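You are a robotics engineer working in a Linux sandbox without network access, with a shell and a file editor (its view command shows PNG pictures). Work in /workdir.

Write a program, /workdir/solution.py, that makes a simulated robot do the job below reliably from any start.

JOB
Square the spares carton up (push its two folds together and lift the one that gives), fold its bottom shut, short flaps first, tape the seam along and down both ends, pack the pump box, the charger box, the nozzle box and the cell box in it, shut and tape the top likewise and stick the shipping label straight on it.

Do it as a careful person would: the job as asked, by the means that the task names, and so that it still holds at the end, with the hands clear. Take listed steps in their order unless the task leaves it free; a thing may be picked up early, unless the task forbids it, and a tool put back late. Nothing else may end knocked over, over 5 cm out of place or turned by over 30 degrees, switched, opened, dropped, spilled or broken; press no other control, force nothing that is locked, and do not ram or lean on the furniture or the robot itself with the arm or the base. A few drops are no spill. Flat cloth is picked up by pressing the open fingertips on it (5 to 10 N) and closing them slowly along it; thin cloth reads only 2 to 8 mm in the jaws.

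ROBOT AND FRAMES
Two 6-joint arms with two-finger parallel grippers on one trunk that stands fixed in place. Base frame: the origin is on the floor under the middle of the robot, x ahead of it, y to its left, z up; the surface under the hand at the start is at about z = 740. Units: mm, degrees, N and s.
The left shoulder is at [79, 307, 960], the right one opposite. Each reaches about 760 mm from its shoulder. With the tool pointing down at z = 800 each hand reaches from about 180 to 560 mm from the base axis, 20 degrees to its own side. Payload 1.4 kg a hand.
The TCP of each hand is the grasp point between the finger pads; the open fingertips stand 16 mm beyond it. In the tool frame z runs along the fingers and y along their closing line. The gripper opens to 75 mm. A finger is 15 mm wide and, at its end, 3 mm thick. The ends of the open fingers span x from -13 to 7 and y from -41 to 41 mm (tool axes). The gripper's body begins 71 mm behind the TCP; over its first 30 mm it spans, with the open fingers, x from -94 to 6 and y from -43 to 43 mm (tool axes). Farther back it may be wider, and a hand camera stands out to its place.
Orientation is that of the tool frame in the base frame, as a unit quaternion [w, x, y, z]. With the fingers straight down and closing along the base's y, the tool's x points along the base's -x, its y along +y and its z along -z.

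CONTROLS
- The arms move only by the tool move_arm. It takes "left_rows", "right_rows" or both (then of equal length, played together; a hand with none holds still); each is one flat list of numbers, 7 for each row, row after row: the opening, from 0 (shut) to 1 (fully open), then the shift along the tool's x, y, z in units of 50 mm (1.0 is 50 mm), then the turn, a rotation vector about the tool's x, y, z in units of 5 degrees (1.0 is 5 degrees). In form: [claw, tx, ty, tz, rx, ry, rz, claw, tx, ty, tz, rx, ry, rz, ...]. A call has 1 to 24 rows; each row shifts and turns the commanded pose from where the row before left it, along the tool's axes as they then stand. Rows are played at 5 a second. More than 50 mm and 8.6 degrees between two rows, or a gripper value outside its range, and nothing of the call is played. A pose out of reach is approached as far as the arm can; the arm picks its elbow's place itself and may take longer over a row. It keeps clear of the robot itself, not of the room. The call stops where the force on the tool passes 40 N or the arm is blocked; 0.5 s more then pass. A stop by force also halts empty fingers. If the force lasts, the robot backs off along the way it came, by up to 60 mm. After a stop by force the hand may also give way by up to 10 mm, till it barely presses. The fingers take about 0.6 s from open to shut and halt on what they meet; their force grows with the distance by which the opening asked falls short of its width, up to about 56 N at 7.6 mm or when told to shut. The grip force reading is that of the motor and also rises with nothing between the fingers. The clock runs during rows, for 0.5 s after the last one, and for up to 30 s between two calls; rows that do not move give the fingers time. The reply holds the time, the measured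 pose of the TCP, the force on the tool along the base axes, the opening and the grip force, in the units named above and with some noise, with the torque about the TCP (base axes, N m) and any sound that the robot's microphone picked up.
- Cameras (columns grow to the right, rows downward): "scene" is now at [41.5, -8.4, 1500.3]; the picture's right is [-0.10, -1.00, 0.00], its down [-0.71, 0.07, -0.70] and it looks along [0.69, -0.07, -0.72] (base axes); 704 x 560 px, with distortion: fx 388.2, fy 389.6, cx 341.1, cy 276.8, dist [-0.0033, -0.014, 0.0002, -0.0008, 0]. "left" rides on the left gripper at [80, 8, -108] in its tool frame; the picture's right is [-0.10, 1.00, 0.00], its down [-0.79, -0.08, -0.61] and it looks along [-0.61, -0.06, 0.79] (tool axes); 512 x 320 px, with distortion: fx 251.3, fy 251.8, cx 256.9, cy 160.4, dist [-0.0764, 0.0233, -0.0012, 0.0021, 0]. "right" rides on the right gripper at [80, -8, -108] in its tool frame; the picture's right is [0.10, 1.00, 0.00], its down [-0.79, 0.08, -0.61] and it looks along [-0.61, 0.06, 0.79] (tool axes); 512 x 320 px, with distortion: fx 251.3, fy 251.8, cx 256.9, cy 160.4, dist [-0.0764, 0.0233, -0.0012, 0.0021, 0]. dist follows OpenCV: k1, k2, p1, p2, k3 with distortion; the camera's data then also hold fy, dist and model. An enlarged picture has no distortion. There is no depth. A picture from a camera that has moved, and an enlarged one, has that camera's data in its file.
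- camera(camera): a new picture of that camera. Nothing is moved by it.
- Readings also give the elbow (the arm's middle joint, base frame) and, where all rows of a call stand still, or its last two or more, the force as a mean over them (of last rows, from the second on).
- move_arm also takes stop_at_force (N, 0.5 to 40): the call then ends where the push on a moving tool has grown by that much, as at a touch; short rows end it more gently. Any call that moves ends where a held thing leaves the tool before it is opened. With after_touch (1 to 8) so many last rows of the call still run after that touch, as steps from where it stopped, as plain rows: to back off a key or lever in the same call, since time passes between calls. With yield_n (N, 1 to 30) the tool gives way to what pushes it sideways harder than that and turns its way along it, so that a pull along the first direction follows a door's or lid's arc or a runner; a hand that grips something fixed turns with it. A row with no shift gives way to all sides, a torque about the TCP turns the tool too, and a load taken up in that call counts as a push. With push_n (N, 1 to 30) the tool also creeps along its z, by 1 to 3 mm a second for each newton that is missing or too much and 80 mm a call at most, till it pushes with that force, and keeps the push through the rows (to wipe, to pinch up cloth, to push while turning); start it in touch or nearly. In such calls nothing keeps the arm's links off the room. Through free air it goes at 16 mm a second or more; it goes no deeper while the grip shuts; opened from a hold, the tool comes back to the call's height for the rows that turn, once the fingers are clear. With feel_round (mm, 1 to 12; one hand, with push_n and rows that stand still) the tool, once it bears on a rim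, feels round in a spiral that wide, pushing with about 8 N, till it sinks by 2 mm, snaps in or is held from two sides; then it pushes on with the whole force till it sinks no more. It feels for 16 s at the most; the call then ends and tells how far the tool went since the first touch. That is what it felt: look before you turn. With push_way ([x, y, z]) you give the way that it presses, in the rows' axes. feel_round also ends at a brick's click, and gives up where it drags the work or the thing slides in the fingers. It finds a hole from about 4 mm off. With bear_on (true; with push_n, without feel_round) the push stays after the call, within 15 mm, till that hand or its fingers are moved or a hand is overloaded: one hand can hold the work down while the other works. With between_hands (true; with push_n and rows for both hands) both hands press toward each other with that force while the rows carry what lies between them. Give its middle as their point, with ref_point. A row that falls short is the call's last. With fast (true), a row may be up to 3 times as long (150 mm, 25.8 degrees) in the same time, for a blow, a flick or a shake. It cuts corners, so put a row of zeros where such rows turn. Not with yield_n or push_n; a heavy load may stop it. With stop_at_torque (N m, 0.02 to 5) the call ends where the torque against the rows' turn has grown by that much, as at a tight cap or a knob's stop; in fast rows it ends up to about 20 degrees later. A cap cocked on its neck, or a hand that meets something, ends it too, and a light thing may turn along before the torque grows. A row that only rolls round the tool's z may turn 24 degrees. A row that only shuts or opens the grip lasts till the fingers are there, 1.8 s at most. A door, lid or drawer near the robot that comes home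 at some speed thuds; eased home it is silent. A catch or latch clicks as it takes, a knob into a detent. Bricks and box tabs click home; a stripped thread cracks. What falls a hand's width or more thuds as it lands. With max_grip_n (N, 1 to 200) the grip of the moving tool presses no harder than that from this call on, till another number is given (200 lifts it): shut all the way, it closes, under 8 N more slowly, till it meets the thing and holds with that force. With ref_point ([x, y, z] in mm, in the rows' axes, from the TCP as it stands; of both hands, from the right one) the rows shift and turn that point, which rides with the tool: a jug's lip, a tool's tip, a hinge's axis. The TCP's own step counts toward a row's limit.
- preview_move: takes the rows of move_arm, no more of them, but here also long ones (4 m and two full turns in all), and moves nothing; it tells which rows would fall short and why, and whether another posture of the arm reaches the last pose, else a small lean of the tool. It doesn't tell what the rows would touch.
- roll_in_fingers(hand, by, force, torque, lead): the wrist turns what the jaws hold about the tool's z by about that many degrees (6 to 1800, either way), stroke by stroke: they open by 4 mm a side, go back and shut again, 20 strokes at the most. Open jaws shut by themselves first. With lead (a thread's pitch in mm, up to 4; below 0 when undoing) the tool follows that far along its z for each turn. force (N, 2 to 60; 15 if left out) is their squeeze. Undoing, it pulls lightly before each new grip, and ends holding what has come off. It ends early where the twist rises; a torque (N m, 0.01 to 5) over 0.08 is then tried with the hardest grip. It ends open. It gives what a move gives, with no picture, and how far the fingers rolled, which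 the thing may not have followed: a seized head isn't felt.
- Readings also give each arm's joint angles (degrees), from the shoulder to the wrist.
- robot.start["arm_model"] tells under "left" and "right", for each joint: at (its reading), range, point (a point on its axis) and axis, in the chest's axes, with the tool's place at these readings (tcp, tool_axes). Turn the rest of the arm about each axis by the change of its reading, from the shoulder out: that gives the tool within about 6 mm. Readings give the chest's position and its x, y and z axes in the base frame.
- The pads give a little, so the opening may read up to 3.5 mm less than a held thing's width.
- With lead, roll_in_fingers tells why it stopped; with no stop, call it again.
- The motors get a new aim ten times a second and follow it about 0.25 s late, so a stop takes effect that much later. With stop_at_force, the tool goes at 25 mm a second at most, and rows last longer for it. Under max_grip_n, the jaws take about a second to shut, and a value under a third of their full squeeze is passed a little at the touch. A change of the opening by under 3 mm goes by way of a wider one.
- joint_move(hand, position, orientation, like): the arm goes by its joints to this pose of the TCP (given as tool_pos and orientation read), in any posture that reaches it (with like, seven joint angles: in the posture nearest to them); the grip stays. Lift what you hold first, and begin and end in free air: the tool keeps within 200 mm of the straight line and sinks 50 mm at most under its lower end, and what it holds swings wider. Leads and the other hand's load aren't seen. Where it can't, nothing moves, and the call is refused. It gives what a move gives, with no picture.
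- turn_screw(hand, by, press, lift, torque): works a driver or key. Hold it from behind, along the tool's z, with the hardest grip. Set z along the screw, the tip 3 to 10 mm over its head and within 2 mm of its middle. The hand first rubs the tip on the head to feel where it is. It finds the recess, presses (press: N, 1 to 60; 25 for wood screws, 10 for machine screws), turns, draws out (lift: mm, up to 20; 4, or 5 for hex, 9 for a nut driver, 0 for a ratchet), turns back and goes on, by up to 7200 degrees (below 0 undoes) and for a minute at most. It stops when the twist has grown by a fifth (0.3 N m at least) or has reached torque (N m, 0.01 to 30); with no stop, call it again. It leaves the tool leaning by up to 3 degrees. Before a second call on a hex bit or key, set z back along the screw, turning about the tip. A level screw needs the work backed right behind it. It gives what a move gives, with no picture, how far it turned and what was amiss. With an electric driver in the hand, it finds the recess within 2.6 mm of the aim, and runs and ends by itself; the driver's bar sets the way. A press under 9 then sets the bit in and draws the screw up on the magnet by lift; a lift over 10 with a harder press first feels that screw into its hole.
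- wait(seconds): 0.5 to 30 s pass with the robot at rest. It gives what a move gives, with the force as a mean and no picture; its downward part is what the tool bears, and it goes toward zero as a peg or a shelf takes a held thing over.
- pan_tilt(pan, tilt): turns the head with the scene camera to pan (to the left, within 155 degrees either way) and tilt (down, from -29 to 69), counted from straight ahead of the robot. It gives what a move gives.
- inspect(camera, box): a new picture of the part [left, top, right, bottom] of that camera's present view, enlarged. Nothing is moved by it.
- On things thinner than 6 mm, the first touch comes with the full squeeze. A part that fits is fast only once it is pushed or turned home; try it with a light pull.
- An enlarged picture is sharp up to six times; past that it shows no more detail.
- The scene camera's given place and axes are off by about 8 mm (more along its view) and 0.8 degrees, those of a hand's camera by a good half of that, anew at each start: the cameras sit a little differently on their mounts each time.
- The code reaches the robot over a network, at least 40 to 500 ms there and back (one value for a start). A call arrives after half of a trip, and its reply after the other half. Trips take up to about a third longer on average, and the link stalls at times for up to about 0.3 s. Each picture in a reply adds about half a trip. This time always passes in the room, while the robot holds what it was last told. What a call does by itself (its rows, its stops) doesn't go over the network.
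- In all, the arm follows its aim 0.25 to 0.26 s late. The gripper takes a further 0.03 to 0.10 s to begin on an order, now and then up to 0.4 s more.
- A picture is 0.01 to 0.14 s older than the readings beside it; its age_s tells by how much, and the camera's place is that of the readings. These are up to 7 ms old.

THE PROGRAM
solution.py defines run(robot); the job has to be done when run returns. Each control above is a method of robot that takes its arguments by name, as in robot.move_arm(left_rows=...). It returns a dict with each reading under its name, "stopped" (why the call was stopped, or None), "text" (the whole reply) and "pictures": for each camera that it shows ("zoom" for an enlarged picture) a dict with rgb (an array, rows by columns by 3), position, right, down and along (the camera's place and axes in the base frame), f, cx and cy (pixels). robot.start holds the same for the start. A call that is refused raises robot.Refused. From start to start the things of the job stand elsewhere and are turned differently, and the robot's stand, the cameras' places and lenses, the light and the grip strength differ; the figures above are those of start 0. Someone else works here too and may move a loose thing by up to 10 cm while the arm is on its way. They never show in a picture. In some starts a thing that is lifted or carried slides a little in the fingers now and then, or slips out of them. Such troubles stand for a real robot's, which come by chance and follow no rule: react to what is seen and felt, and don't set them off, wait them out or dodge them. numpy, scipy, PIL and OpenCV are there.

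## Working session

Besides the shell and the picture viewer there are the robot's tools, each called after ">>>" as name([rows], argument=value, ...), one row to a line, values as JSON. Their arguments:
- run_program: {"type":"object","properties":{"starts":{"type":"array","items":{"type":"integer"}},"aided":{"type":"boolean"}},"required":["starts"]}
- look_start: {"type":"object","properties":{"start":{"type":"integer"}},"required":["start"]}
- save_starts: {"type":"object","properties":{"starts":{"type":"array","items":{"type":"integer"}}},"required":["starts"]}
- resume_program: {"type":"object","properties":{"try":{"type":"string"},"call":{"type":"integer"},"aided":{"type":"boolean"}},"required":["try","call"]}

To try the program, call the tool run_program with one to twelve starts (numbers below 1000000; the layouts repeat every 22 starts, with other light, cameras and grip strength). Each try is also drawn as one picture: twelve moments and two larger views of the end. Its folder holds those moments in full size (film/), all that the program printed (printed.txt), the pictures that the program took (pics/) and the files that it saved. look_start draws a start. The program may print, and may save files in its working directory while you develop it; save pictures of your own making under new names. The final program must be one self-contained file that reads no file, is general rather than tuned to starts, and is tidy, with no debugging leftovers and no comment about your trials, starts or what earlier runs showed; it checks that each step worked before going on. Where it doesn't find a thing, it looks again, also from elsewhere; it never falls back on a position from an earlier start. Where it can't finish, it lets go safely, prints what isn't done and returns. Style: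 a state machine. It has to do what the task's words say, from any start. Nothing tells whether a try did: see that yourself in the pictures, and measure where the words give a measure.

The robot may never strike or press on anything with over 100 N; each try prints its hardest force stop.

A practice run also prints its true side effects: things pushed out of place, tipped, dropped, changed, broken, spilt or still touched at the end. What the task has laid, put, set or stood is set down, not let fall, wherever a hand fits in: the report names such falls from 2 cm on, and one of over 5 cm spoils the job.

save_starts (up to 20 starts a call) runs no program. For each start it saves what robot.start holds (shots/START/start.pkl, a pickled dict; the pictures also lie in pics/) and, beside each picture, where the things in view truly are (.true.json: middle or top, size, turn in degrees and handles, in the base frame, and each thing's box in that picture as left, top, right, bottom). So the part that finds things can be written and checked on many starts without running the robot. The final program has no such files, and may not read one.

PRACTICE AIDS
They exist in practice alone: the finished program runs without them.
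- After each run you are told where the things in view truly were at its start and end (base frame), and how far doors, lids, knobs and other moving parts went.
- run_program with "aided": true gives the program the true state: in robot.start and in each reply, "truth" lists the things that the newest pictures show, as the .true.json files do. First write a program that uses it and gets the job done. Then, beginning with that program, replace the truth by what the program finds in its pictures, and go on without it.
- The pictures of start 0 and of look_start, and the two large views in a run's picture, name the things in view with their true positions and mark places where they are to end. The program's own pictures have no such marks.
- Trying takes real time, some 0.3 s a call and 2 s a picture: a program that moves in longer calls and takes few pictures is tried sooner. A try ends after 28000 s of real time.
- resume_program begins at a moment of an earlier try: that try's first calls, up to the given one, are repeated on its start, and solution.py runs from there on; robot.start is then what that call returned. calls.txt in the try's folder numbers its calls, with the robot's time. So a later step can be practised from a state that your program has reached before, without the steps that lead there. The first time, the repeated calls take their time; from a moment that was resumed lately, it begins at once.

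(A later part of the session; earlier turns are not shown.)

```bash
cd /workdir; ls; ls src dev runs | head -120; wc -l src/*.py dev/hooks.py dev/build.py dev/mock.py; nproc; free -g
```

```text
__pycache__
dev
pics
runs
shots
solution.py
src
start0
dev:
build.py
e1.py
e10.py
e11.py
e12.py
e13.py
e14.py
e15.py
e16.py
e17.py
e18.py
e19.py
e2.py
e20.py
e3.py
e4.py
e5.py
e6.py
e7.py
e8.py
e9.py
hooks.py
k0.py
lib0.py
lib1.py
lib2.py
mk.sh
mock.py
mont.py
off.py
t1.py
t10.py
t11.py
t2.py
t3.py
t4.py
t5.py
t6.py
t7.py
t8.py
t9.py

runs:
002_start1
004_start0
005_start0
006_start0
007_start0
008_start0
009_start0
010_start18
011_start18
012_start18
013_start18
014_start18
015_start18
016_start18
017_start18
018_start18
019_start18
020_start18
021_start18
022_start18
023_start18
024_start18
025_start18
026_start18
027_start18
028_start18
029_start18
030_start18
031_start18
032_start18
033_start18
034_start18
035_start18
036_start18
037_start18
038_start18
039_start22
039_start23
039_start24
039_start25
039_start26
039_start27
039_start28
039_start29
039_start30
039_start31
039_start32
040_start18
041_start18
042_start18
043_start18
044_start18

src:
1_geom.py
2_arm.py
3_things.py
4_body.py
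5_eyes.py
6_job.py
  110 src/1_geom.py
  240 src/2_arm.py
  170 src/3_things.py
  109 src/4_body.py
    5 src/5_eyes.py
  347 src/6_job.py
  122 dev/hooks.py
   21 dev/build.py
   57 dev/mock.py
 1181 total
2
               total        used        free      shared  buff/cache   available
Mem:               3           0           3           0           0           3
Swap:              0           0           0
```

```bash
cd /workdir; cat src/1_geom.py src/2_arm.py
```

```text
"""Squares the spares carton up, shuts and tapes its bottom, packs it, shuts and tapes its top, labels it.

The job is a state machine (class Job). Each state looks with the head camera, plans the hands' poses
against a model of the room, acts, and looks again to see whether the step worked.
Units: mm, degrees, N; base frame unless said otherwise.
"""
import itertools
import math
from collections import namedtuple

import cv2
import numpy as np
from scipy.optimize import least_squares, minimize
from scipy.sparse.csgraph import dijkstra
from scipy.spatial.distance import cdist
from scipy.spatial.transform import Rotation

# ---------------------------------------------------------------------------------------------- geometry

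EYE = np.eye(3)
AHEAD, LEFT, UP = EYE
TABLE_Z = 740.0

Block = namedtuple("Block", "centre axes half")


class Trouble(Exception):
    """A step did not go as it should."""


def vec(*parts):
    return np.array(parts, float)


def unit(v):
    v = np.asarray(v, float)
    return v / np.linalg.norm(v, axis=-1, keepdims=True)


def cos_sin(degrees):
    return np.cos(np.radians(degrees)), np.sin(np.radians(degrees))


def wrap(degrees, period=360):
    return (degrees + period / 2) % period - period / 2


def heading(v):
    return math.degrees(math.atan2(v[1], v[0]))


def turn(axis, degrees):
    """Rotation about an axis; an array of angles gives an array of rotations."""
    x, y, z = unit(axis)
    cross = np.array([[0, -z, y], [z, 0, -x], [-y, x, 0]])
    c, s = cos_sin(np.asarray(degrees, float)[..., None, None])
    return EYE + s * cross + (1 - c) * (cross @ cross)


def yawed(degrees):
    return turn(UP, degrees)


def rotation_vector(axes):
    return np.degrees(Rotation.from_matrix(axes).as_rotvec())


def rotation_of(vector):
    return Rotation.from_rotvec(np.radians(vector)).as_matrix()


def tool_axes(pointing, closing):
    """Tool frame whose fingers lie along pointing and close as nearly as may be along closing."""
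    z = unit(pointing)
    y = unit(closing - z * (closing @ z))
    return np.column_stack([np.cross(y, z), y, z])


def string_of_balls(start, end, count, radius):
    """Balls (x, y, z, radius) along a line; start and end may be arrays of points."""
    share = np.linspace(0, 1, count)[:, None]
    centres = np.asarray(start, float)[..., None, :] * (1 - share) + np.asarray(end, float)[..., None, :] * share
    return np.concatenate([centres, np.full(centres.shape[:-1] + (1,), float(radius))], -1)


def placed(balls, origin, axes):
    """Balls given in a frame, moved to where that frame (or each of an array of frames) stands."""
    centres = balls[:, :3] @ np.swapaxes(axes, -1, -2) + origin[..., None, :]
    return np.concatenate([centres, np.broadcast_to(balls[:, 3:], centres.shape[:-1] + (1,))], -1)


def gaps_to_blocks(balls, blocks):
    """Each ball's distance from the nearest block, below zero inside one."""
    nearest = np.full(balls.shape[:-1], 1e3, np.float32)
    points = balls[..., :3].astype(np.float32).reshape(-1, 3).T
    for block in blocks:
        axes = block.axes.T.astype(np.float32)
        out = np.abs(axes @ points - (axes @ block.centre)[:, None].astype(np.float32))
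        out -= block.half[:, None].astype(np.float32)
        gap = np.sqrt((np.maximum(out, 0) ** 2).sum(0)) + np.minimum(out.max(0), 0)
        np.minimum(nearest, gap.reshape(nearest.shape), out=nearest)
    return nearest - balls[..., 3]


def gaps_to_balls(balls, others):
    """Each ball's distance from the nearest of the other balls."""
    gaps = cdist(balls[..., :3].reshape(-1, 3), others[:, :3]) - others[:, 3]
    return gaps.min(1).reshape(balls.shape[:-1]) - balls[..., 3]


# ---------------------------------------------------------------------------------------------- the arms

JOINT_LOW = vec(-148, -88, 26, -88, 2, -118)
JOINT_HIGH = vec(173, 118, 175, 88, 178, 118)
JOINT_STIFFNESS = vec(80, 80, 80, 10, 10, 10)  # N m per radian
JOINT_TRAVEL = vec(1.0, 0.9, 0.7, 0.5, 0.4, 0.25)  # how much a degree of each joint counts in a route
UPPER_ARM, FOREARM, WRIST, HAND = vec(0, 0, 264), vec(245, 0, 60), vec(74, 0, 0), vec(166.3, 0, -44)
LEVEL = np.array([[0, 0, 1], [0, 1, 0], [-1, 0, 0.0]])  # tool axes with the fingers pointing ahead
FINGERTIP = vec(0, 0, 16)
FULL_OPENING = 75.0
TRUNK = [Block(vec(-100, 0, 600), EYE, vec(260, 440, 293)), Block(vec(0, 0, 1200), EYE, vec(55, 55, 400))]

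Load = namedtuple("Load", "balls weight middle")  # what a hand holds, in the tool frame
NO_LOAD = Load(np.zeros((0, 4)), 0.0, np.zeros(3))

# One moment of a contact: the fingertip (or the finger named by finger, -1 or 1 along the tool's y) lies
# on point and pushes with force; into is the direction into the surface.
Touch = namedtuple("Touch", "point into force blocks opening finger", defaults=(0.0, 0))
Plan = namedtuple("Plan", "free pressing axes cost")  # joint angles without and with the push


def hand_balls(side, opening):
    """The gripper in the tool frame, without the last 14 mm of its fingers."""
    parts = [string_of_balls((-44, 0, -110), (-44, 0, -166), 2, 35),
             string_of_balls((15, 0, -118), (55, 8 * side, -118), 3, 8), [[82, 8 * side, -116, 18]]]
    for x in (-4, -44, -84):
        parts += [string_of_balls((x, -35, z), (x, 35, z), 2, 10) for z in (-68, -91)]
    outline = np.vstack([np.linspace((6, 2), (6, -58), 7), np.linspace((-19, 2), (-90, -58), 9),
                         np.linspace((-12, -12), (-40, -54), 4)])
    x, z = outline.T
    for y in (-1, 1):
        parts.append(np.column_stack([x, y * (opening / 2 + 3 + (16 - z) * 0.31), z, 0 * z]))
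        if opening > 10:
            parts.append(np.column_stack([x, y * opening / 2 + 0 * z, z, 0 * z])[:16:2])
    return np.vstack(parts)


class Arm:
    """One arm: its geometry, what it was last told and what it holds."""

    def __init__(self, name):
        self.name = name
        self.side = 1 if name == "left" else -1
        self.base = vec(60, 300 * self.side, 960)
        self.told = self.read = None
        self.opening = FULL_OPENING
        self.width = FULL_OPENING
        self.load = NO_LOAD

    def chain(self, q):
        """The tool's place and axes, the joints' places and the joints' axes."""
        q = np.asarray(q, float)
        way = -self.side
        axes = yawed(way * q[..., 0])
        hinge = axes[..., 1]
        shoulder = self.base + axes @ vec(20, 0, 0)
        axes = axes @ turn(LEFT, q[..., 1])
        elbow = shoulder + axes @ UPPER_ARM
        axes = axes @ turn(LEFT, q[..., 2] - 90)
        wrist = elbow + axes @ FOREARM
        axes = axes @ turn(LEFT, q[..., 3])
        knuckle, swing = wrist + axes @ WRIST, -way * axes[..., 2]
        axes = axes @ yawed(-way * (q[..., 4] - 90)) @ turn(AHEAD, way * q[..., 5])
        points = [self.base + 0 * elbow, shoulder, elbow, wrist, knuckle, knuckle]
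        lines = [way * UP + 0 * elbow, hinge, hinge, hinge, swing, way * axes[..., 0]]
        return knuckle + axes @ HAND, axes @ LEVEL, np.stack(points, -2), np.stack(lines, -2)

    def pose(self, q=None):
        return self.chain(self.read if q is None else q)[:2]

    def tip(self):
        place, axes = self.pose()
        return place + axes @ FINGERTIP

    def joints(self, place, axes):
        """Joint angles for poses; for a pose out of reach the elbow comes out straight, past its limit."""
        way = -self.side
        knuckle = place - axes @ (LEVEL.T @ HAND) - self.base
        swing = np.degrees(np.arctan2(knuckle[..., 1], knuckle[..., 0]))
        rest = yawed(-swing) @ axes @ LEVEL.T
        bend = np.degrees(np.arcsin(np.clip(rest[..., 1, 0], -1, 1)))
        pitch = np.degrees(np.arctan2(-rest[..., 2, 0], rest[..., 0, 0]))
        roll = np.degrees(np.arctan2(-rest[..., 1, 2], rest[..., 1, 1]))
        c, s = cos_sin(pitch)
        out = np.hypot(knuckle[..., 0], knuckle[..., 1]) - 20 - WRIST[0] * c
        high = knuckle[..., 2] + WRIST[0] * s
        span, upper, fore = np.hypot(out, high), UPPER_ARM[2], np.linalg.norm(FOREARM)

        def corner(a, b, opposite):
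            return np.degrees(np.arccos(np.clip((a * a + b * b - opposite * opposite) / (2 * a * b), -1, 1)))

        lift = np.degrees(np.arctan2(out, high)) - corner(upper, span, fore)
        elbow = 180 - corner(upper, fore, span) + math.degrees(math.atan2(FOREARM[2], FOREARM[0]))
        return np.stack([way * swing, lift, elbow, wrap(pitch - lift - elbow + 90), 90 - way * bend, way * roll], -1)

    @staticmethod
    def play_left(q):
        """Degrees to the nearest joint limit."""
        return np.minimum(q - JOINT_LOW, JOINT_HIGH - q).min(-1)

    def give(self, q, point, force):
        """How far the soft joints give way when the hand exerts force at point."""
        _, _, points, lines = self.chain(q)
        torque = (np.cross(np.asarray(point)[..., None, :] - points, force) * lines).sum(-1) / 1000
        return np.degrees(torque / JOINT_STIFFNESS)

    def bearing(self, q):
        """What has to be told for the arm to stand at q with its load."""
        place, axes = self.pose(q)
        return q + self.give(q, place + axes @ self.load.middle, UP * self.load.weight)

    def push(self, point):
        """The force exerted at point, reckoned from how far the joints have given way."""
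        weight = 1 / vec(0.4, 0.4, 0.4, 0.06, 0.06, 0.06) * np.radians(JOINT_STIFFNESS)
        each = np.column_stack([self.give(self.read, point, force) * weight for force in EYE])
        return np.linalg.lstsq(each, (self.told - self.bearing(self.read)) * weight, rcond=None)[0]

    def balls(self, q=None, opening=None):
        """The arm and its load as balls, and for each the share of the usual clearance that it needs."""
        place, axes, points, _ = self.chain(self.read if q is None else q)
        hand = hand_balls(self.side, self.width if opening is None else opening)
        balls = np.concatenate([placed(np.vstack([hand, self.load.balls]), place, axes),
                                string_of_balls(points[..., 4, :], points[..., 3, :], 2, 36),
                                string_of_balls(points[..., 3, :], points[..., 2, :], 6, 42)], -2)
        need = np.ones(balls.shape[-2])
        need[:len(hand)] = np.minimum(1, 0.1 + (16 - hand[:, 2]) / 100)
        return balls, need

    def clearance(self, q, blocks, others=None, opening=None):
        """Distance from the blocks and, less a wider berth, from the other arm's balls."""
        balls, need = self.balls(q, opening)
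        gap = (gaps_to_blocks(balls, list(blocks) + TRUNK) / need).min(-1)
        if others is not None:
            gap = np.minimum(gap, (gaps_to_balls(balls, others) / need).min(-1) - 15)
        return gap

    def any_axes(self, near):
        """A spread of the tool orientations that this arm can take near a point."""
        bend, pitch, roll = np.array(list(itertools.product(range(-77, 78, 11), range(-10, 111, 10),
                                                            range(-110, 111, 20)))).T
        return yawed(heading(near - self.base)) @ turn(LEFT, pitch) @ yawed(bend) @ turn(AHEAD, roll) @ LEVEL

    def cost(self, free, pressing, blocks, others=None, opening=None):
        """How tight each of some postures is: well under 1 is roomy, 5 is touching or at a joint's limit."""
        play = np.minimum(self.play_left(free), self.play_left(pressing))
        cost = np.full(play.shape, 1e6)
        able = play > 0
        if able.any():
            gap = self.clearance(free[able], blocks, others, opening)
            twist = np.linalg.norm((pressing - free)[able], axis=-1)
            cost[able] = (np.exp(np.minimum((11 - gap) / 7, 12)) + np.exp((5 - play[able]) / 4)
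                          + 0.3 * (twist / 25) ** 2)
        return cost

    def touching(self, touch, axes):
        """Joint angles, without and with the push, for a touch made with the tool turned to axes."""
        tip = touch.point - touch.into * (np.abs(touch.into @ axes) @ vec(6, 3, 0))[..., None]
        free = self.joints(tip - axes @ (FINGERTIP + vec(0, touch.finger * touch.opening / 2, 0)), axes)
        return free, free + self.give(free, tip, touch.force)

    def plan(self, touches, choices=None, others=None, swivel=24):
        """The roomiest run of tool orientations for a run of touches.

        choices holds the orientations allowed (one array, or one for each touch, matched by index), others
        the other arm's balls at each touch; the choice changes by swivel degrees a touch at the most.
        """
        if choices is None:
            choices = self.any_axes(touches[len(touches) // 2].point)
        if np.ndim(choices) == 3:
            choices = [choices] * len(touches)
        flat = choices[0].reshape(-1, 9).astype(np.float32)
        apart = np.degrees(np.arccos(np.clip((flat @ flat.T - 1) / 2, -1, 1)))
        change = np.where(apart <= swivel + 0.5, 0.15 * (apart / 20) ** 2, 1e6)
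        total, came_from, postures = None, [], []
        for k, touch in enumerate(touches):
            postures.append(self.touching(touch, choices[k]))
            cost = self.cost(*postures[-1], touch.blocks, None if others is None else others[k], touch.opening)
            cost[choices[k][..., 2] @ touch.into < 0.2 * touch.into @ touch.into] = 1e6
            if total is not None:
                ways = total[None, :].astype(np.float32) + change
                came_from.append(ways.argmin(1))
                cost = cost + ways.min(1)
            total = cost
        picks = [int(total.argmin())]
        for back in reversed(came_from):
            picks.insert(0, back[picks[0]])
        return Plan(*(np.array([postures[k][part][i] for k, i in enumerate(picks)]) for part in (0, 1)),
                    np.array([choices[k][i] for k, i in enumerate(picks)]), float(total.min()) / len(touches))

    def line(self, start, end):
        """Joint angles that take the tool along a straight line."""
        (a, first), (b, last) = self.pose(start), self.pose(end)
        swing = rotation_vector(last @ first.T)
        count = 1 + int(max(np.linalg.norm(b - a) / 25, np.linalg.norm(swing) / 8))
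        share = np.arange(1, count + 1)[:, None] / count
        return self.joints(a + (b - a) * share, rotation_of(swing * share) @ first)

    def shifted(self, q, shift):
        place, axes = self.pose(q)
        return self.joints(place + shift, axes)

    def route(self, goal, blocks, others, berth=22.0):
        """Joint angles that lead from where the arm is to goal, clear of everything; None if there are none."""
        ends = np.array([np.clip(self.read, JOINT_LOW, JOINT_HIGH), goal])
        end_places, end_gaps = self.pose(ends)[0], self.clearance(ends, blocks, others)

        def clear(q):
            near = cdist(self.pose(q)[0], end_places) * 0.15 + end_gaps - 1.5
            return self.clearance(q, blocks, others) >= np.minimum(berth, near.min(1))

        def leg_clear(a, b):
            return clear(np.linspace(a, b, 2 + int(np.abs((b - a) * JOINT_TRAVEL).max() / 1.5))).all()

        if leg_clear(*ends):
            return ends[1:]
        chance = np.random.default_rng(0)
        for spread in (22, 45):
            between = ends[0] + (ends[1] - ends[0]) * chance.uniform(-0.1, 1.1, (500, 1)).clip(0, 1)
            between = between + chance.normal(0, spread, (500, 6)) * chance.uniform(0.3, 1, (500, 1))
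            between = between[self.play_left(between) > 3]
            nodes = np.vstack([ends, between[clear(between)][:160]])
            lengths = cdist(nodes * JOINT_TRAVEL, nodes * JOINT_TRAVEL) + 6
            known = set()
            for _ in range(400):
                before = dijkstra(lengths, indices=0, return_predecessors=True)[1]
                if before[1] < 0:
                    break
                way = [1]
                while way[0]:
                    way.insert(0, before[way[0]])
                for a, b in zip(way, way[1:]):
                    if (a, b) not in known and not leg_clear(nodes[a], nodes[b]):
                        lengths[a, b] = lengths[b, a] = 0
                        break
                    known.add((a, b))
                else:
                    return nodes[way[1:]]
        return None
```

```bash
cd /workdir; cat src/3_things.py src/4_body.py src/5_eyes.py
```

```text
# ---------------------------------------------------------------------------------------------- the things

HALF_LENGTH, HALF_WIDTH, HALF_HEIGHT = 121.75, 86.75, 50.75  # the carton, to the middle of its card
CARD = 3.5
FLAP = 86.0
SHORT_HINGE = 47.0
SIDES = {"left": (0, 1), "right": (0, -1), "far": (1, 0), "near": (-1, 0)}  # outward, across and along
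SHORT_FLAPS, LONG_FLAPS = ("left", "right"), ("far", "near")


def sheet(start, end, reach):
    """The four corners of a sheet that reaches out from the edge start-end."""
    return np.array([start, end, end + reach, start + reach])


def sheet_block(corners):
    first, second = corners[1] - corners[0], corners[3] - corners[0]
    axes = np.column_stack([unit(first), unit(second), unit(np.cross(first, second))])
    return Block(corners.mean(0), axes, vec(np.linalg.norm(first), np.linalg.norm(second), CARD) / 2)


class Tube:
    """The carton as it lies on one long wall, from flat (angle 0) to square (angle 90)."""

    def __init__(self, x, y, yaw, angle):
        self.foot = vec(x, y, TABLE_Z + CARD / 2)  # the middle of the wall that lies on the table
        self.yaw, self.angle = yaw, angle
        self.ahead, self.along = yawed(yaw)[:, 0], yawed(yaw)[:, 1]

    def bent(self, angle):
        return Tube(*self.foot[:2], self.yaw, angle)

    def slope(self):
        c, s = cos_sin(self.angle)
        return UP * s - self.along * c

    def on_wall(self, side, up):
        """A point on the outside of the left (1) or right (-1) wall, and the direction into that wall."""
        into = side * np.cross(self.ahead, self.slope())
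        return self.foot + self.along * side * HALF_LENGTH + self.slope() * up - into * CARD / 2, into

    def sheets(self):
        low = [self.foot + self.along * side * HALF_LENGTH for side in (1, -1)]
        high = [corner + self.slope() * 2 * HALF_WIDTH + UP * max(0, CARD - self.angle / 4) for corner in low]
        walls = ((low[0], low[1], HALF_HEIGHT), (high[0], high[1], HALF_HEIGHT),
                 (low[0], high[0], SHORT_HINGE), (low[1], high[1], SHORT_HINGE))
        return [sheet(a - self.ahead * (hinge + FLAP), b - self.ahead * (hinge + FLAP),
                      self.ahead * 2 * (hinge + FLAP)) for a, b, hinge in walls]

    def blocks(self):
        return [sheet_block(corners) for corners in self.sheets()]

    def middle(self):
        return self.foot + self.slope() * HALF_WIDTH


class Carton:
    """The squared carton standing on its lower flaps (stilts) or on its shut bottom.

    flaps holds how far each upper flap is folded inward; yaw 0 puts the seam along the base's y.
    """

    def __init__(self, x, y, yaw, stilts, flaps=None):
        self.yaw, self.stilts = yaw, stilts
        self.centre = vec(x, y, TABLE_Z + HALF_HEIGHT + (FLAP if stilts else CARD / 2))
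        self.axes = yawed(yaw)
        self.across, self.along = self.axes[:, 0], self.axes[:, 1]
        self.flaps = dict.fromkeys(SIDES, 0.0) | (flaps or {})
        self.top = self.centre + UP * (HALF_HEIGHT + CARD / 2)

    def folded(self, **flaps):
        return Carton(*self.centre[:2], self.yaw, self.stilts, self.flaps | flaps)

    def moved(self, x, y, yaw):
        return Carton(x, y, yaw, self.stilts, self.flaps)

    def hinge(self, side):
        """The middle of a flap's hinge, the outward direction there, and half the hinge."""
        out = self.axes[:, :2] @ SIDES[side]
        if side in SHORT_FLAPS:
            return self.centre + out * HALF_LENGTH + UP * SHORT_HINGE, out, self.across * (HALF_WIDTH - CARD)
        return self.centre + out * HALF_WIDTH + UP * HALF_HEIGHT, out, self.along * (HALF_LENGTH - CARD / 2)

    def on_flap(self, side, up, aside=0.0):
        """A point on the outside of a flap, and the direction into the flap."""
        middle, out, half = self.hinge(side)
        c, s = cos_sin(self.flaps[side])
        into = -out * c - UP * s
        return middle + (UP * c - out * s) * up + unit(half) * aside - into * CARD / 2, into

    def flap_sheet(self, side):
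        middle, out, half = self.hinge(side)
        c, s = cos_sin(self.flaps[side])
        return sheet(middle - half, middle + half, (UP * c - out * s) * FLAP)

    def wall_sheet(self, side):
        middle, _, half = self.hinge(side)
        half = unit(half) * (HALF_WIDTH if side in SHORT_FLAPS else HALF_LENGTH)
        return sheet(middle - half, middle + half, UP * (TABLE_Z - middle[2]))

    def sheets(self):
        return [self.flap_sheet(side) for side in SIDES] + [self.wall_sheet(side) for side in SIDES]

    def blocks(self):
        return [sheet_block(corners) for corners in self.sheets()]


ROLLER, ROLL, GUN_MIDDLE = vec(141, -50, 0), vec(50, 8, 0), vec(25, 0, -3)  # in the gun's own frame
ROLLER_RADIUS = 12.5
GUN_WEIGHT = 4.8
GUN_BALLS = np.vstack([string_of_balls(ROLLER - UP * 14, ROLLER + UP * 14, 3, 13), [[112, -32, 0, 22]],
                       [[*(ROLL + yawed(a) @ AHEAD * 27), 29] for a in range(0, 360, 45)],
                       string_of_balls((-15, -17, 0), (-140, -17, 0), 6, 16)])


class Gun:
    """The tape gun as it lies on the table; its own x runs from the handle to the roller."""

    def __init__(self, x, y, yaw):
        self.origin, self.yaw, self.axes = vec(x, y, TABLE_Z + 29), yaw, yawed(yaw)

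    def blocks(self):
        parts = ((ROLL, (54, 54, 29)), ((120, -38, 0), (34, 25, 29)), ((-78, -17, 0), (76, 13, 17)))
        return [Block(self.origin + self.axes @ middle, self.axes, vec(*half)) for middle, half in parts]


class Grip:
    """Where the tool sits on the gun's handle: with its camera to the rear, or to the roll as for taping."""

    def __init__(self, for_taping, lean):
        c, s = cos_sin(lean)
        self.place = vec(-55, -17, -6)
        self.axes = tool_axes(AHEAD * s - UP * c, -LEFT if for_taping else LEFT)
        self.load = Load(placed(GUN_BALLS, -self.place @ self.axes, self.axes.T), GUN_WEIGHT,
                         (GUN_MIDDLE - self.place) @ self.axes)

    def tool_pose(self, origin, axes):
        return origin + axes @ self.place, axes @ self.axes

    def gun_pose(self, place, axes):
        axes = axes @ self.axes.T
        return place - axes @ self.place, axes


def taping_axes(along, tilt):
    """The gun's axes as it rolls along a direction, roller down, its handle tilted forward by tilt."""
    c, s = cos_sin(tilt)
    x, y = -UP * c - along * s, UP * s - along * c
    return np.column_stack([x, y, np.cross(x, y)])


BOX_SIZES = {"pump": vec(105, 36, 34), "charger": vec(85, 46, 34), "nozzle": vec(70, 44, 28), "cell": vec(60, 36, 22)}
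LABEL_SIZE = vec(114, 76)
LABEL_Z = 815.0


def box_block(name, x, y, yaw, floor=TABLE_Z):
    return Block(vec(x, y, floor + BOX_SIZES[name][2] / 2), yawed(yaw), BOX_SIZES[name] / 2)


def leaflet_blocks(x, y, yaw):
    """The leaflet's easel, from the middle of its foot."""
    leaning = yawed(yaw) @ turn(LEFT, 20)
    return [Block(vec(x, y, TABLE_Z) + leaning @ vec(40, 0, 141), leaning, vec(40, 210, 141))]


def feeder_block(label):
    return Block(label.centre + label.axes @ vec(26, 0, -38), label.axes, vec(59, 60, 37))


# ---------------------------------------------------------------------------------------------- moving

class Slipped(Trouble):
    """What a hand held has left it."""


class Body:
    """Sends joint paths to the robot and keeps its readings."""

    def __init__(self, robot):
        self.robot = robot
        self.left, self.right = self.arms = Arm("left"), Arm("right")
        self.sounds = ""
        self.take(robot.start)
        for arm in self.arms:
            arm.told = arm.read

    def other(self, arm):
        return self.right if arm is self.left else self.left

    def take(self, reply):
        for arm in self.arms:
            if arm.name + "_joint angles" in reply:
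                arm.read = np.delete(np.array(reply[arm.name + "_joint angles"], float), 2)
                arm.width = reply[arm.name + "_grip_width"]
        self.sounds += str(reply.get("heard") or "")
        return reply

    def wait(self, seconds):
        self.take(self.robot.wait(seconds=seconds))

    def reset(self, arm):
        """Tells the arm to stand where it is, so that the commanded pose is known again."""
        q = np.clip(arm.read, JOINT_LOW + 1, JOINT_HIGH - 1)
        place, axes = arm.pose(q)
        x, y, z, w = Rotation.from_matrix(axes).as_quat().tolist()
        try:
            self.take(self.robot.joint_move(hand=arm.name, position=place.tolist(), orientation=[w, x, y, z],
                                            like=np.insert(q, 2, 0).tolist()))
        except self.robot.Refused:
            return
        arm.told = q

    @staticmethod
    def rows(arm, joints, opening):
        """move_arm's rows that take the arm's commanded pose through these joint angles."""
        places, axes = arm.pose(np.vstack([arm.told, joints]))
        shifts = np.einsum("ni,nij->nj", np.diff(places, axis=0), axes[:-1]) / 50
        swings = rotation_vector(np.swapaxes(axes[:-1], 1, 2) @ axes[1:]) / 5
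        return np.column_stack([np.full(len(shifts), opening / FULL_OPENING), shifts, swings])

    @staticmethod
    def spread(starts, paths, pace):
        """Cuts paths of equally many legs into rows of about pace mm."""
        rows = {arm: [] for arm in paths}
        for k in range(len(next(iter(paths.values())))):
            legs = {arm: (path[k - 1] if k else starts[arm], path[k]) for arm, path in paths.items()}
            count = 1
            for arm, (a, b) in legs.items():
                places, axes = arm.pose(np.linspace(a, b, 9))
                shift = np.linalg.norm(np.diff(places, axis=0), axis=1).max()
                swing = np.linalg.norm(rotation_vector(np.swapaxes(axes[:-1], 1, 2) @ axes[1:]), axis=1).max()
                count = max(count, math.ceil(8 * max(shift / pace, swing / min(8.0, pace / 3))))
            for arm, (a, b) in legs.items():
                rows[arm].extend(np.linspace(a, b, count + 1)[1:])
        return {arm: np.array(joints) for arm, joints in rows.items()}

    def move(self, paths, pace=15.0, settle=2, **options):
        """Plays joint paths, one for each arm named, together; then stands still for settle rows."""
        paths = {arm: np.clip(np.reshape(path, (-1, 6)), JOINT_LOW + 0.3, JOINT_HIGH - 0.3)
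                 for arm, path in paths.items()}
        left_over = self.spread({arm: arm.told for arm in paths}, paths, pace)
        left_over = {arm: np.vstack([joints] + [joints[-1]] * settle) for arm, joints in left_over.items()}
        while len(next(iter(left_over.values()))):
            rows = {arm.name + "_rows": self.rows(arm, joints[:24], arm.opening).ravel().tolist()
                    for arm, joints in left_over.items()}
            reply = self.take(self.robot.move_arm(**rows, **options))
            for arm, joints in left_over.items():
                arm.told = arm.read if reply["stopped"] else joints[:24][-1]
            if reply["stopped"]:
                if "left the tool" not in reply["stopped"]:
                    raise Trouble(reply["stopped"])
                if any(arm.load is not NO_LOAD and f"({arm.name}" in reply["stopped"] for arm in paths):
                    raise Slipped(reply["stopped"])
                row = int(reply["stopped"].split("row")[1].split()[0].strip(":,"))
                rest = {arm: joints[min(row, len(joints) - 1):] for arm, joints in left_over.items()}
                left_over = self.spread({arm: arm.told for arm in paths}, rest, max(pace, 30))
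            elif "out of reach" in reply["text"]:
                for arm in paths:
                    self.reset(arm)
                raise Trouble("a pose was out of reach")
            else:
                left_over = {arm: joints[24:] for arm, joints in left_over.items()}

    def grip(self, arm, opening, force=200):
        """Opens or shuts one hand where it stands."""
        arm.opening = opening
        self.move({arm: arm.told}, settle=6 if force < 200 else 4, max_grip_n=force)

    def trim(self, arm, q, rounds=2):
        """Goes to q in free air and takes out the sag of the joints."""
        self.move({arm: arm.bearing(q)})
        for _ in range(rounds):
            miss = arm.pose(q)[0] - arm.pose()[0]
            if np.linalg.norm(miss) < 1.5:
                break
            self.move({arm: arm.shifted(arm.told, miss.clip(-12, 12))})


class Eyes:
    def __init__(self, body):
        self.body = body
```

```bash
cd /workdir; cat src/6_job.py
```

```text
# ---------------------------------------------------------------------------------------------- the job

PARKED = vec(-75, -25, 140, 0, 90, 0)  # both arms stand aside like this, out of the head camera's way
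TABLE = Block(vec(600, 0, TABLE_Z - 40), EYE, vec(430, 1200, 40))
NO_FORCE = np.zeros(3)
ROOMY = 6.0  # a plan that costs more than this is not tried
WORK_YAW = 45.0


class Job:
    """The state machine: each state does one step and names the next."""

    def __init__(self, robot):
        self.body = Body(robot)
        self.left, self.right = self.body.arms
        self.eyes = Eyes(self.body)
        self.carton = self.gun = self.gun_home = self.label = self.leaflet = self.spot = self.grip = None
        self.boxes = {}
        self.bottom_taped = False

    # ---- the room, and getting about in it

    def room(self, but=None):
        """Everything that stands about, apart from the carton and from the thing named."""
        blocks = [TABLE] + leaflet_blocks(*self.leaflet) + [feeder_block(self.label)]
        blocks += [block for name, block in self.boxes.items() if name != but]
        if self.gun and but != "gun":
            blocks += self.gun.blocks()
        return blocks

    def travel(self, arm, goal, but=None, pace=40.0):
        """Takes one arm to goal through free air."""
        other = self.body.other(arm)
        blocks = self.room(but) + self.carton.blocks()
        way = arm.route(goal, blocks, other.balls()[0])
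        if way is None:
            raise Trouble(f"no way for the {arm.name} arm")
        self.body.move({arm: arm.bearing(way)}, pace=pace if arm.load is NO_LOAD else 25.0)

    def park(self, *arms):
        for arm in arms or self.body.arms:
            if np.abs(arm.told - PARKED).max() > 8:
                self.travel(arm, PARKED)

    def backed_off(self, arm, q, away, blocks, opening=None):
        """The roomiest posture a little way back from a touch."""
        back = -arm.pose(q)[1][:, 2]
        shifts = [unit(way) * far for way in (away, away + back, away + UP, away + back + UP, 3 * away + back)
                  for far in (18, 30, 45)]
        choices = np.array([arm.shifted(q, shift) for shift in shifts])
        return choices[np.argmin(arm.cost(choices, choices, blocks, opening=opening)
                                 + np.exp(-np.array(shifts) @ away / 6) * 3)]

    def pair(self, what, left, right, left_choices=None, right_choices=None, swivel=(24, 24)):
        """Plans both hands' touches so that they keep clear of each other; whichever first is better."""
        jobs = {self.left: (left, left_choices, swivel[0]), self.right: (right, right_choices, swivel[1])}
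        best = None
        for first, second in (self.body.arms, self.body.arms[::-1]):
            touches, choices, turn_limit = jobs[first]
            plans = {first: first.plan(touches, choices, swivel=turn_limit)}
            others = [first.balls(q, touch.opening)[0] for q, touch in zip(plans[first].free, touches)]
            touches, choices, turn_limit = jobs[second]
            plans[second] = second.plan(touches, choices, others, turn_limit)
            if best is None or total_cost(plans) < total_cost(best):
                best = plans
            if total_cost(best) < 1:
                break
        self.note(what, best)
        return best

    def note(self, what, plans):
        pass

    def engage(self, plans, touches):
        """Brings the hands to just short of their first touch, then on to it."""
        if total_cost(plans) > ROOMY:
            raise Trouble("no room for the hands")
        for arm, plan in plans.items():
            touch = touches[arm][0]
            arm.opening = arm.width = touch.opening
            away = -touch.into if touch.into.any() else UP
            self.travel(arm, self.backed_off(arm, plan.free[0], away, touch.blocks, touch.opening))
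        self.body.move({arm: plan.free[0] for arm, plan in plans.items()}, pace=8.0)

    def let_go(self, away):
        """Takes the push off and backs each hand off, in the direction given for it."""
        self.body.move({arm: arm.read for arm in away}, pace=10.0, settle=1)
        blocks = self.room() + self.carton.blocks()
        self.body.move({arm: self.backed_off(arm, arm.told, way, blocks) for arm, way in away.items()}, pace=10.0)

    # ---- the states

    def survey(self):
        self.body.move({arm: arm.told for arm in self.body.arms}, settle=0)
        for arm in self.body.arms:
            self.body.reset(arm)
        self.eyes.calibrate()
        self.leaflet, self.label, self.gun, self.boxes, self.carton = self.eyes.survey()
        self.gun_home = self.gun
        self.spot = self.work_spot()
        return self.pop_open

    def work_spot(self):
        """Where the carton is to stand: short of the leaflet, between the boxes and the gun."""
        x = np.clip(420, self.leaflet[0] - 235, self.leaflet[0] - 195)
        for y in range(-150, -330, -10):
            ring = Carton(x, y, WORK_YAW, True).blocks()
            corners = np.vstack([box_corners(block) for block in self.boxes.values()])
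            if gaps_to_blocks(np.column_stack([corners, 0 * corners[:, 0]]), ring).min() > 25 \
                    and y + 100 < corners[:, 1].min():
                break
        return vec(x, y)

    def pop_open(self):
        """Pushes the two folds together and lifts the right one until the creases give."""
        tube = self.carton = self.eyes.tube(self.carton)
        if tube.angle > 22:
            return self.square
        inward = {self.left: -tube.along, self.right: tube.along}
        room = self.room()[1:]

        def touches(angle, squeeze, aside):
            fold = tube.foot + tube.along * (HALF_LENGTH - 1) + tube.ahead * aside - UP
            lifted = tube.bent(angle).on_wall(-1, 168)[0] + tube.ahead * aside + UP * 3
            line = unit(fold - lifted)
            return {self.left: Touch(fold, -tube.along, -tube.along * squeeze * (line @ tube.along) - UP * 3, room),
                    self.right: Touch(lifted, tube.along, line * squeeze, room)}

        def plan_at(aside):
            plans = {}
            for arm, way in inward.items():
                leans = itertools.product((22, 28, 33), range(-10, 46, 5), (1, -1))
                choices = [tool_axes(turn(tube.along, -forward) @ (way * math.tan(math.radians(lean)) - UP),
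                                     tube.along * sign) for lean, forward, sign in leans]
                first = touches(0, 28, aside)[arm]
                run_up = first._replace(point=first.point - way * 12)
                plans[arm] = arm.plan([run_up, first, touches(90, 3, aside)[arm]], np.array(choices), swivel=0)
            return total_cost(plans) + abs(aside) / 100, aside, plans

        _, aside, plans = min(map(plan_at, (0, -18, 18, -36, 36)), key=lambda option: option[0])
        self.note("pop", plans)

        def posture(angle, squeeze):
            return {arm: arm.touching(touch, plans[arm].axes[0])[1]
                    for arm, touch in touches(angle, squeeze, aside).items()}

        angle = tube.angle if tube.angle > 5 else 0.0
        squeeze = 27.0 - angle
        for arm, q in posture(angle, 0.0).items():
            arm.opening = 0.0
            self.travel(arm, arm.shifted(q, UP * 50 - inward[arm] * 14))
        self.body.move({arm: arm.shifted(q, -inward[arm] * 12 - UP * 2) for arm, q in posture(angle, 0.0).items()},
                       pace=8.0)
        self.body.move(posture(angle, 8.0), pace=8.0)
        while angle < 100:
            self.body.move(posture(angle, squeeze), pace=12.0)
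            felt = self.right.push(self.right.tip()) @ unit(self.left.tip() - self.right.tip())
            self.trace("pop", angle, squeeze, felt)
            if angle > 8:
                squeeze = max(2.0, min(squeeze, felt) - 2)
            angle += 6 if squeeze > 4 else 12
        self.body.wait(3)
        steps = [posture(angle, 0.0) for angle in (80, 65, 50, 38)]
        self.body.move({arm: [step[arm] for step in steps] for arm in plans}, pace=10.0)
        self.carton = tube.bent(40)
        self.body.move({arm: arm.shifted(arm.told, UP * 25 - inward[arm] * 35) for arm in plans}, pace=10.0)
        self.park()
        return self.pop_open

    def square(self):
        """Bends the walls far past square and holds them there, so that they spring back to square."""
        tube = self.carton = self.eyes.tube(self.carton)
        if abs(tube.angle - 90) < 4.5:
            return self.stand
        angles = np.linspace(tube.angle, 135, 2 + int((135 - tube.angle) / 14))
        room, touches = self.room(), {self.left: [], self.right: []}
        for angle in angles:
            share = (angle - angles[0]) / (135 - angles[0])
            bent = Tube(*(tube.foot - tube.along * 50 * share)[:2], tube.yaw * (1 - share / 2), angle)
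            (low, into_left), (high, into_right) = bent.on_wall(1, 92), bent.on_wall(-1, 158)
            force = unit(low - high) * 5.0 * share
            touches[self.left].append(Touch(low, into_left, -force, room + bent.blocks()))
            touches[self.right].append(Touch(high, into_right, force, room + bent.blocks()))
        for arm in touches:
            touches[arm].append(touches[arm][-1]._replace(force=touches[arm][-1].force * 2.2))
        plans = self.pair("square", touches[self.left], touches[self.right])
        self.engage(plans, touches)
        for k in range(len(angles) + 1):
            self.body.move({arm: plan.pressing[k] for arm, plan in plans.items()}, pace=8.0)
            self.trace("square", k)
        self.body.wait(6)
        back = int(np.searchsorted(angles, 84)) - 1
        self.body.move({arm: plan.free[max(back + 1, 0):][::-1] for arm, plan in plans.items()}, pace=8.0)
        self.carton = Tube(*bent.foot[:2], bent.yaw, 90)
        self.let_go({self.left: tube.along, self.right: -tube.along})
        self.park()
        return self.square

    def carry(self, start, end, roll, reach_down):
        """Holds the carton by its end walls and moves it from start to end, rolling it about its length.

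        start and end are (middle, yaw); reach_down tells how far below its middle it reaches at a roll.
        """
        count = 2 + int(max(abs(roll[1] - roll[0]) / 15, abs(end[1] - start[1]) / 12))
        poses = [(start[0], start[1], roll[0])]
        for share in np.linspace(0, 1, count):
            angle = roll[0] + (roll[1] - roll[0]) * share
            middle = start[0] + (end[0] - start[0]) * share
            middle[2] = TABLE_Z + reach_down(angle) + 20
            poses.append((middle, start[1] + (end[1] - start[1]) * share, angle))
        poses.append((end[0] - UP * 3, end[1], roll[1]))
        spin, tilt = np.array(list(itertools.product(range(0, 360, 15), range(-48, 49, 8)))).T
        room, touches, choices = self.room(), {self.left: [], self.right: []}, []
        for middle, yaw, angle in poses:
            axes = yawed(yaw) @ turn(LEFT, angle)
            along = axes[:, 1]
            hull = Block(middle, axes, vec(HALF_WIDTH, HALF_LENGTH, HALF_HEIGHT + FLAP) + CARD / 2)
            for arm, opening in ((self.left, 62.0), (self.right, 0.0)):
                into = -along * arm.side
                touches[arm].append(Touch(middle - into * hull.half[1], into, into * 9 + UP * 0.6, room + [hull],
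                                          opening))
            choices.append(axes @ turn(LEFT, spin) @ turn(UP, tilt) @ tool_axes(-LEFT, UP))
        return self.pair("carry", touches[self.left], touches[self.right], choices, swivel=(8, 24)), touches

    def carry_out(self, plans, touches, result):
        self.engage(plans, touches)
        for k in range(len(touches[self.left])):
            self.body.move({arm: plan.pressing[k] for arm, plan in plans.items()}, pace=10.0)
            self.trace("carry", k)
            if not getattr(self,'mock',0) and not 215 < np.linalg.norm(self.left.tip() - self.right.tip()) < 285:
                raise Trouble("the carton is not between the hands")
        self.carton = result
        self.body.move({arm: plan.free[-1] for arm, plan in plans.items()}, pace=8.0)
        self.let_go({arm: result.along * arm.side for arm in plans})
        self.park()

    def stand(self):
        """Stands the squared carton on its top flaps."""
        tube = self.carton
        result = Carton(*self.spot, WORK_YAW, True)

        def reach_down(angle):
            c, s = np.abs(cos_sin(angle))
            return (HALF_HEIGHT + FLAP) * c + (HALF_WIDTH + CARD / 2) * s

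        self.carry_out(*self.carry((tube.middle(), tube.yaw), (result.centre, result.yaw), (-90, 0), reach_down),
                       result)
        return self.fold_short

    def fold_pair(self, sides, up, moment, angles):
        """Folds two facing flaps inward together, so that their pushes cancel."""
        carton, room = self.carton, self.room()
        sides = dict(zip(self.body.arms, sides))
        best = None
        for aside in (0, 30, -30):
            touches = {arm: [] for arm in sides}
            for share in np.linspace(0, 1, 7):
                bent = carton.folded(**{side: carton.flaps[side] + (angles - carton.flaps[side]) * share
                                        for side in sides.values()})
                for arm, side in sides.items():
                    point, into = bent.on_flap(side, up, aside)
                    force = into * moment / up * 1000 * min(1, 0.15 + share * 3)
                    touches[arm].append(Touch(point, into, force, room + bent.blocks()))
            plans = self.pair("fold", touches[self.left], touches[self.right])
            if best is None or total_cost(plans) < total_cost(best[0]):
                best = plans, touches
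            if total_cost(plans) < 1:
                break
        plans, touches = best
        self.engage(plans, touches)
        for k in range(7):
            self.body.move({arm: plan.pressing[k] for arm, plan in plans.items()}, pace=8.0)
            self.trace("fold", k)
        self.body.wait(5)
        self.body.move({arm: plan.free[:2:-1] for arm, plan in plans.items()}, pace=10.0)
        self.carton = carton.folded(**dict.fromkeys(sides.values(), angles * 0.6))
        self.let_go({arm: -touches[arm][3].into for arm in plans})
        self.park()

    def fold_short(self):
        carton = self.carton = self.eyes.carton(self.carton)
        if min(carton.flaps[side] for side in SHORT_FLAPS) < 45:
            self.fold_pair(SHORT_FLAPS, 60, 0.22, 110)
            return self.fold_short
        return self.crease_short

    def crease_short(self):
        """Pinches a short flap against its wall, far past shut, so that it springs back to shut."""
        carton = self.carton = self.eyes.carton(self.carton)
        springy = [(arm, side) for arm, side in zip(self.body.arms, SHORT_FLAPS) if carton.flaps[side] < 87]
        if not springy:
            return self.fold_long
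        arm, side = springy[0]
        middle, out, half = carton.hinge(side)
        choices = []
        for lean, forward, sign in itertools.product((15, 20, 25, 30), range(-60, 61, 10), (1, -1)):
            c, s = cos_sin(lean)
            closing = -out * c + UP * s
            choices.append(tool_axes(turn(closing, forward) @ (-out * s - UP * c), closing * sign))
        first = min(carton.flaps[side], 85)
        stages = [(first, 58, 75), ((first + 107) / 2, 58, 70), (107, 55, 62), (125, 51, 50), (137, 47, 40),
                  (152, 42, 24)]
        best = None
        for aside, sign in itertools.product((0, 25, 45), (1, -1)):
            touches = []
            for angle, up, opening in stages:
                bent = carton.folded(**{side: angle})
                blocks = self.room() + [block for block, name in zip(bent.blocks(), list(SIDES) * 2) if name != side]
                touches.append(Touch(bent.on_flap(side, up, aside)[0], -UP, -UP * 3, blocks, opening, sign))
            plan = arm.plan(touches, np.array(choices[sign < 0::2]), swivel=0)
            if best is None or plan.cost + aside / 200 < best[0]:
                best = plan.cost + aside / 200, plan, touches
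        _, plan, touches = best
        self.note("crease", {arm: plan})
        self.engage({arm: plan}, {arm: touches})
        for q, touch in zip(plan.pressing, touches):
            arm.opening = touch.opening
            self.body.move({arm: q}, pace=6.0)
            self.trace("crease", touch.opening)
        self.body.wait(6)
        for k in (3, 1):
            arm.opening = touches[k].opening
            self.body.move({arm: plan.free[k]}, pace=8.0)
        self.carton = carton.folded(**{side: 90})
        self.body.move({arm: arm.shifted(arm.told, -plan.axes[0][:, 2] * 50)})
        self.park(arm)
        return self.crease_short

    def fold_long(self):
        carton = self.carton = self.eyes.carton(self.carton)
        if min(carton.flaps[side] for side in LONG_FLAPS) < 38:
            self.fold_pair(LONG_FLAPS, 62, 0.45, 84)
            return self.fold_long
        return None

    def trace(self, *words):
        pass


def total_cost(plans):
    return sum(plan.cost for plan in plans.values())


def box_corners(block):
    return block.centre + np.array(list(itertools.product((-1, 1), repeat=3))) * block.half @ block.axes.T
```

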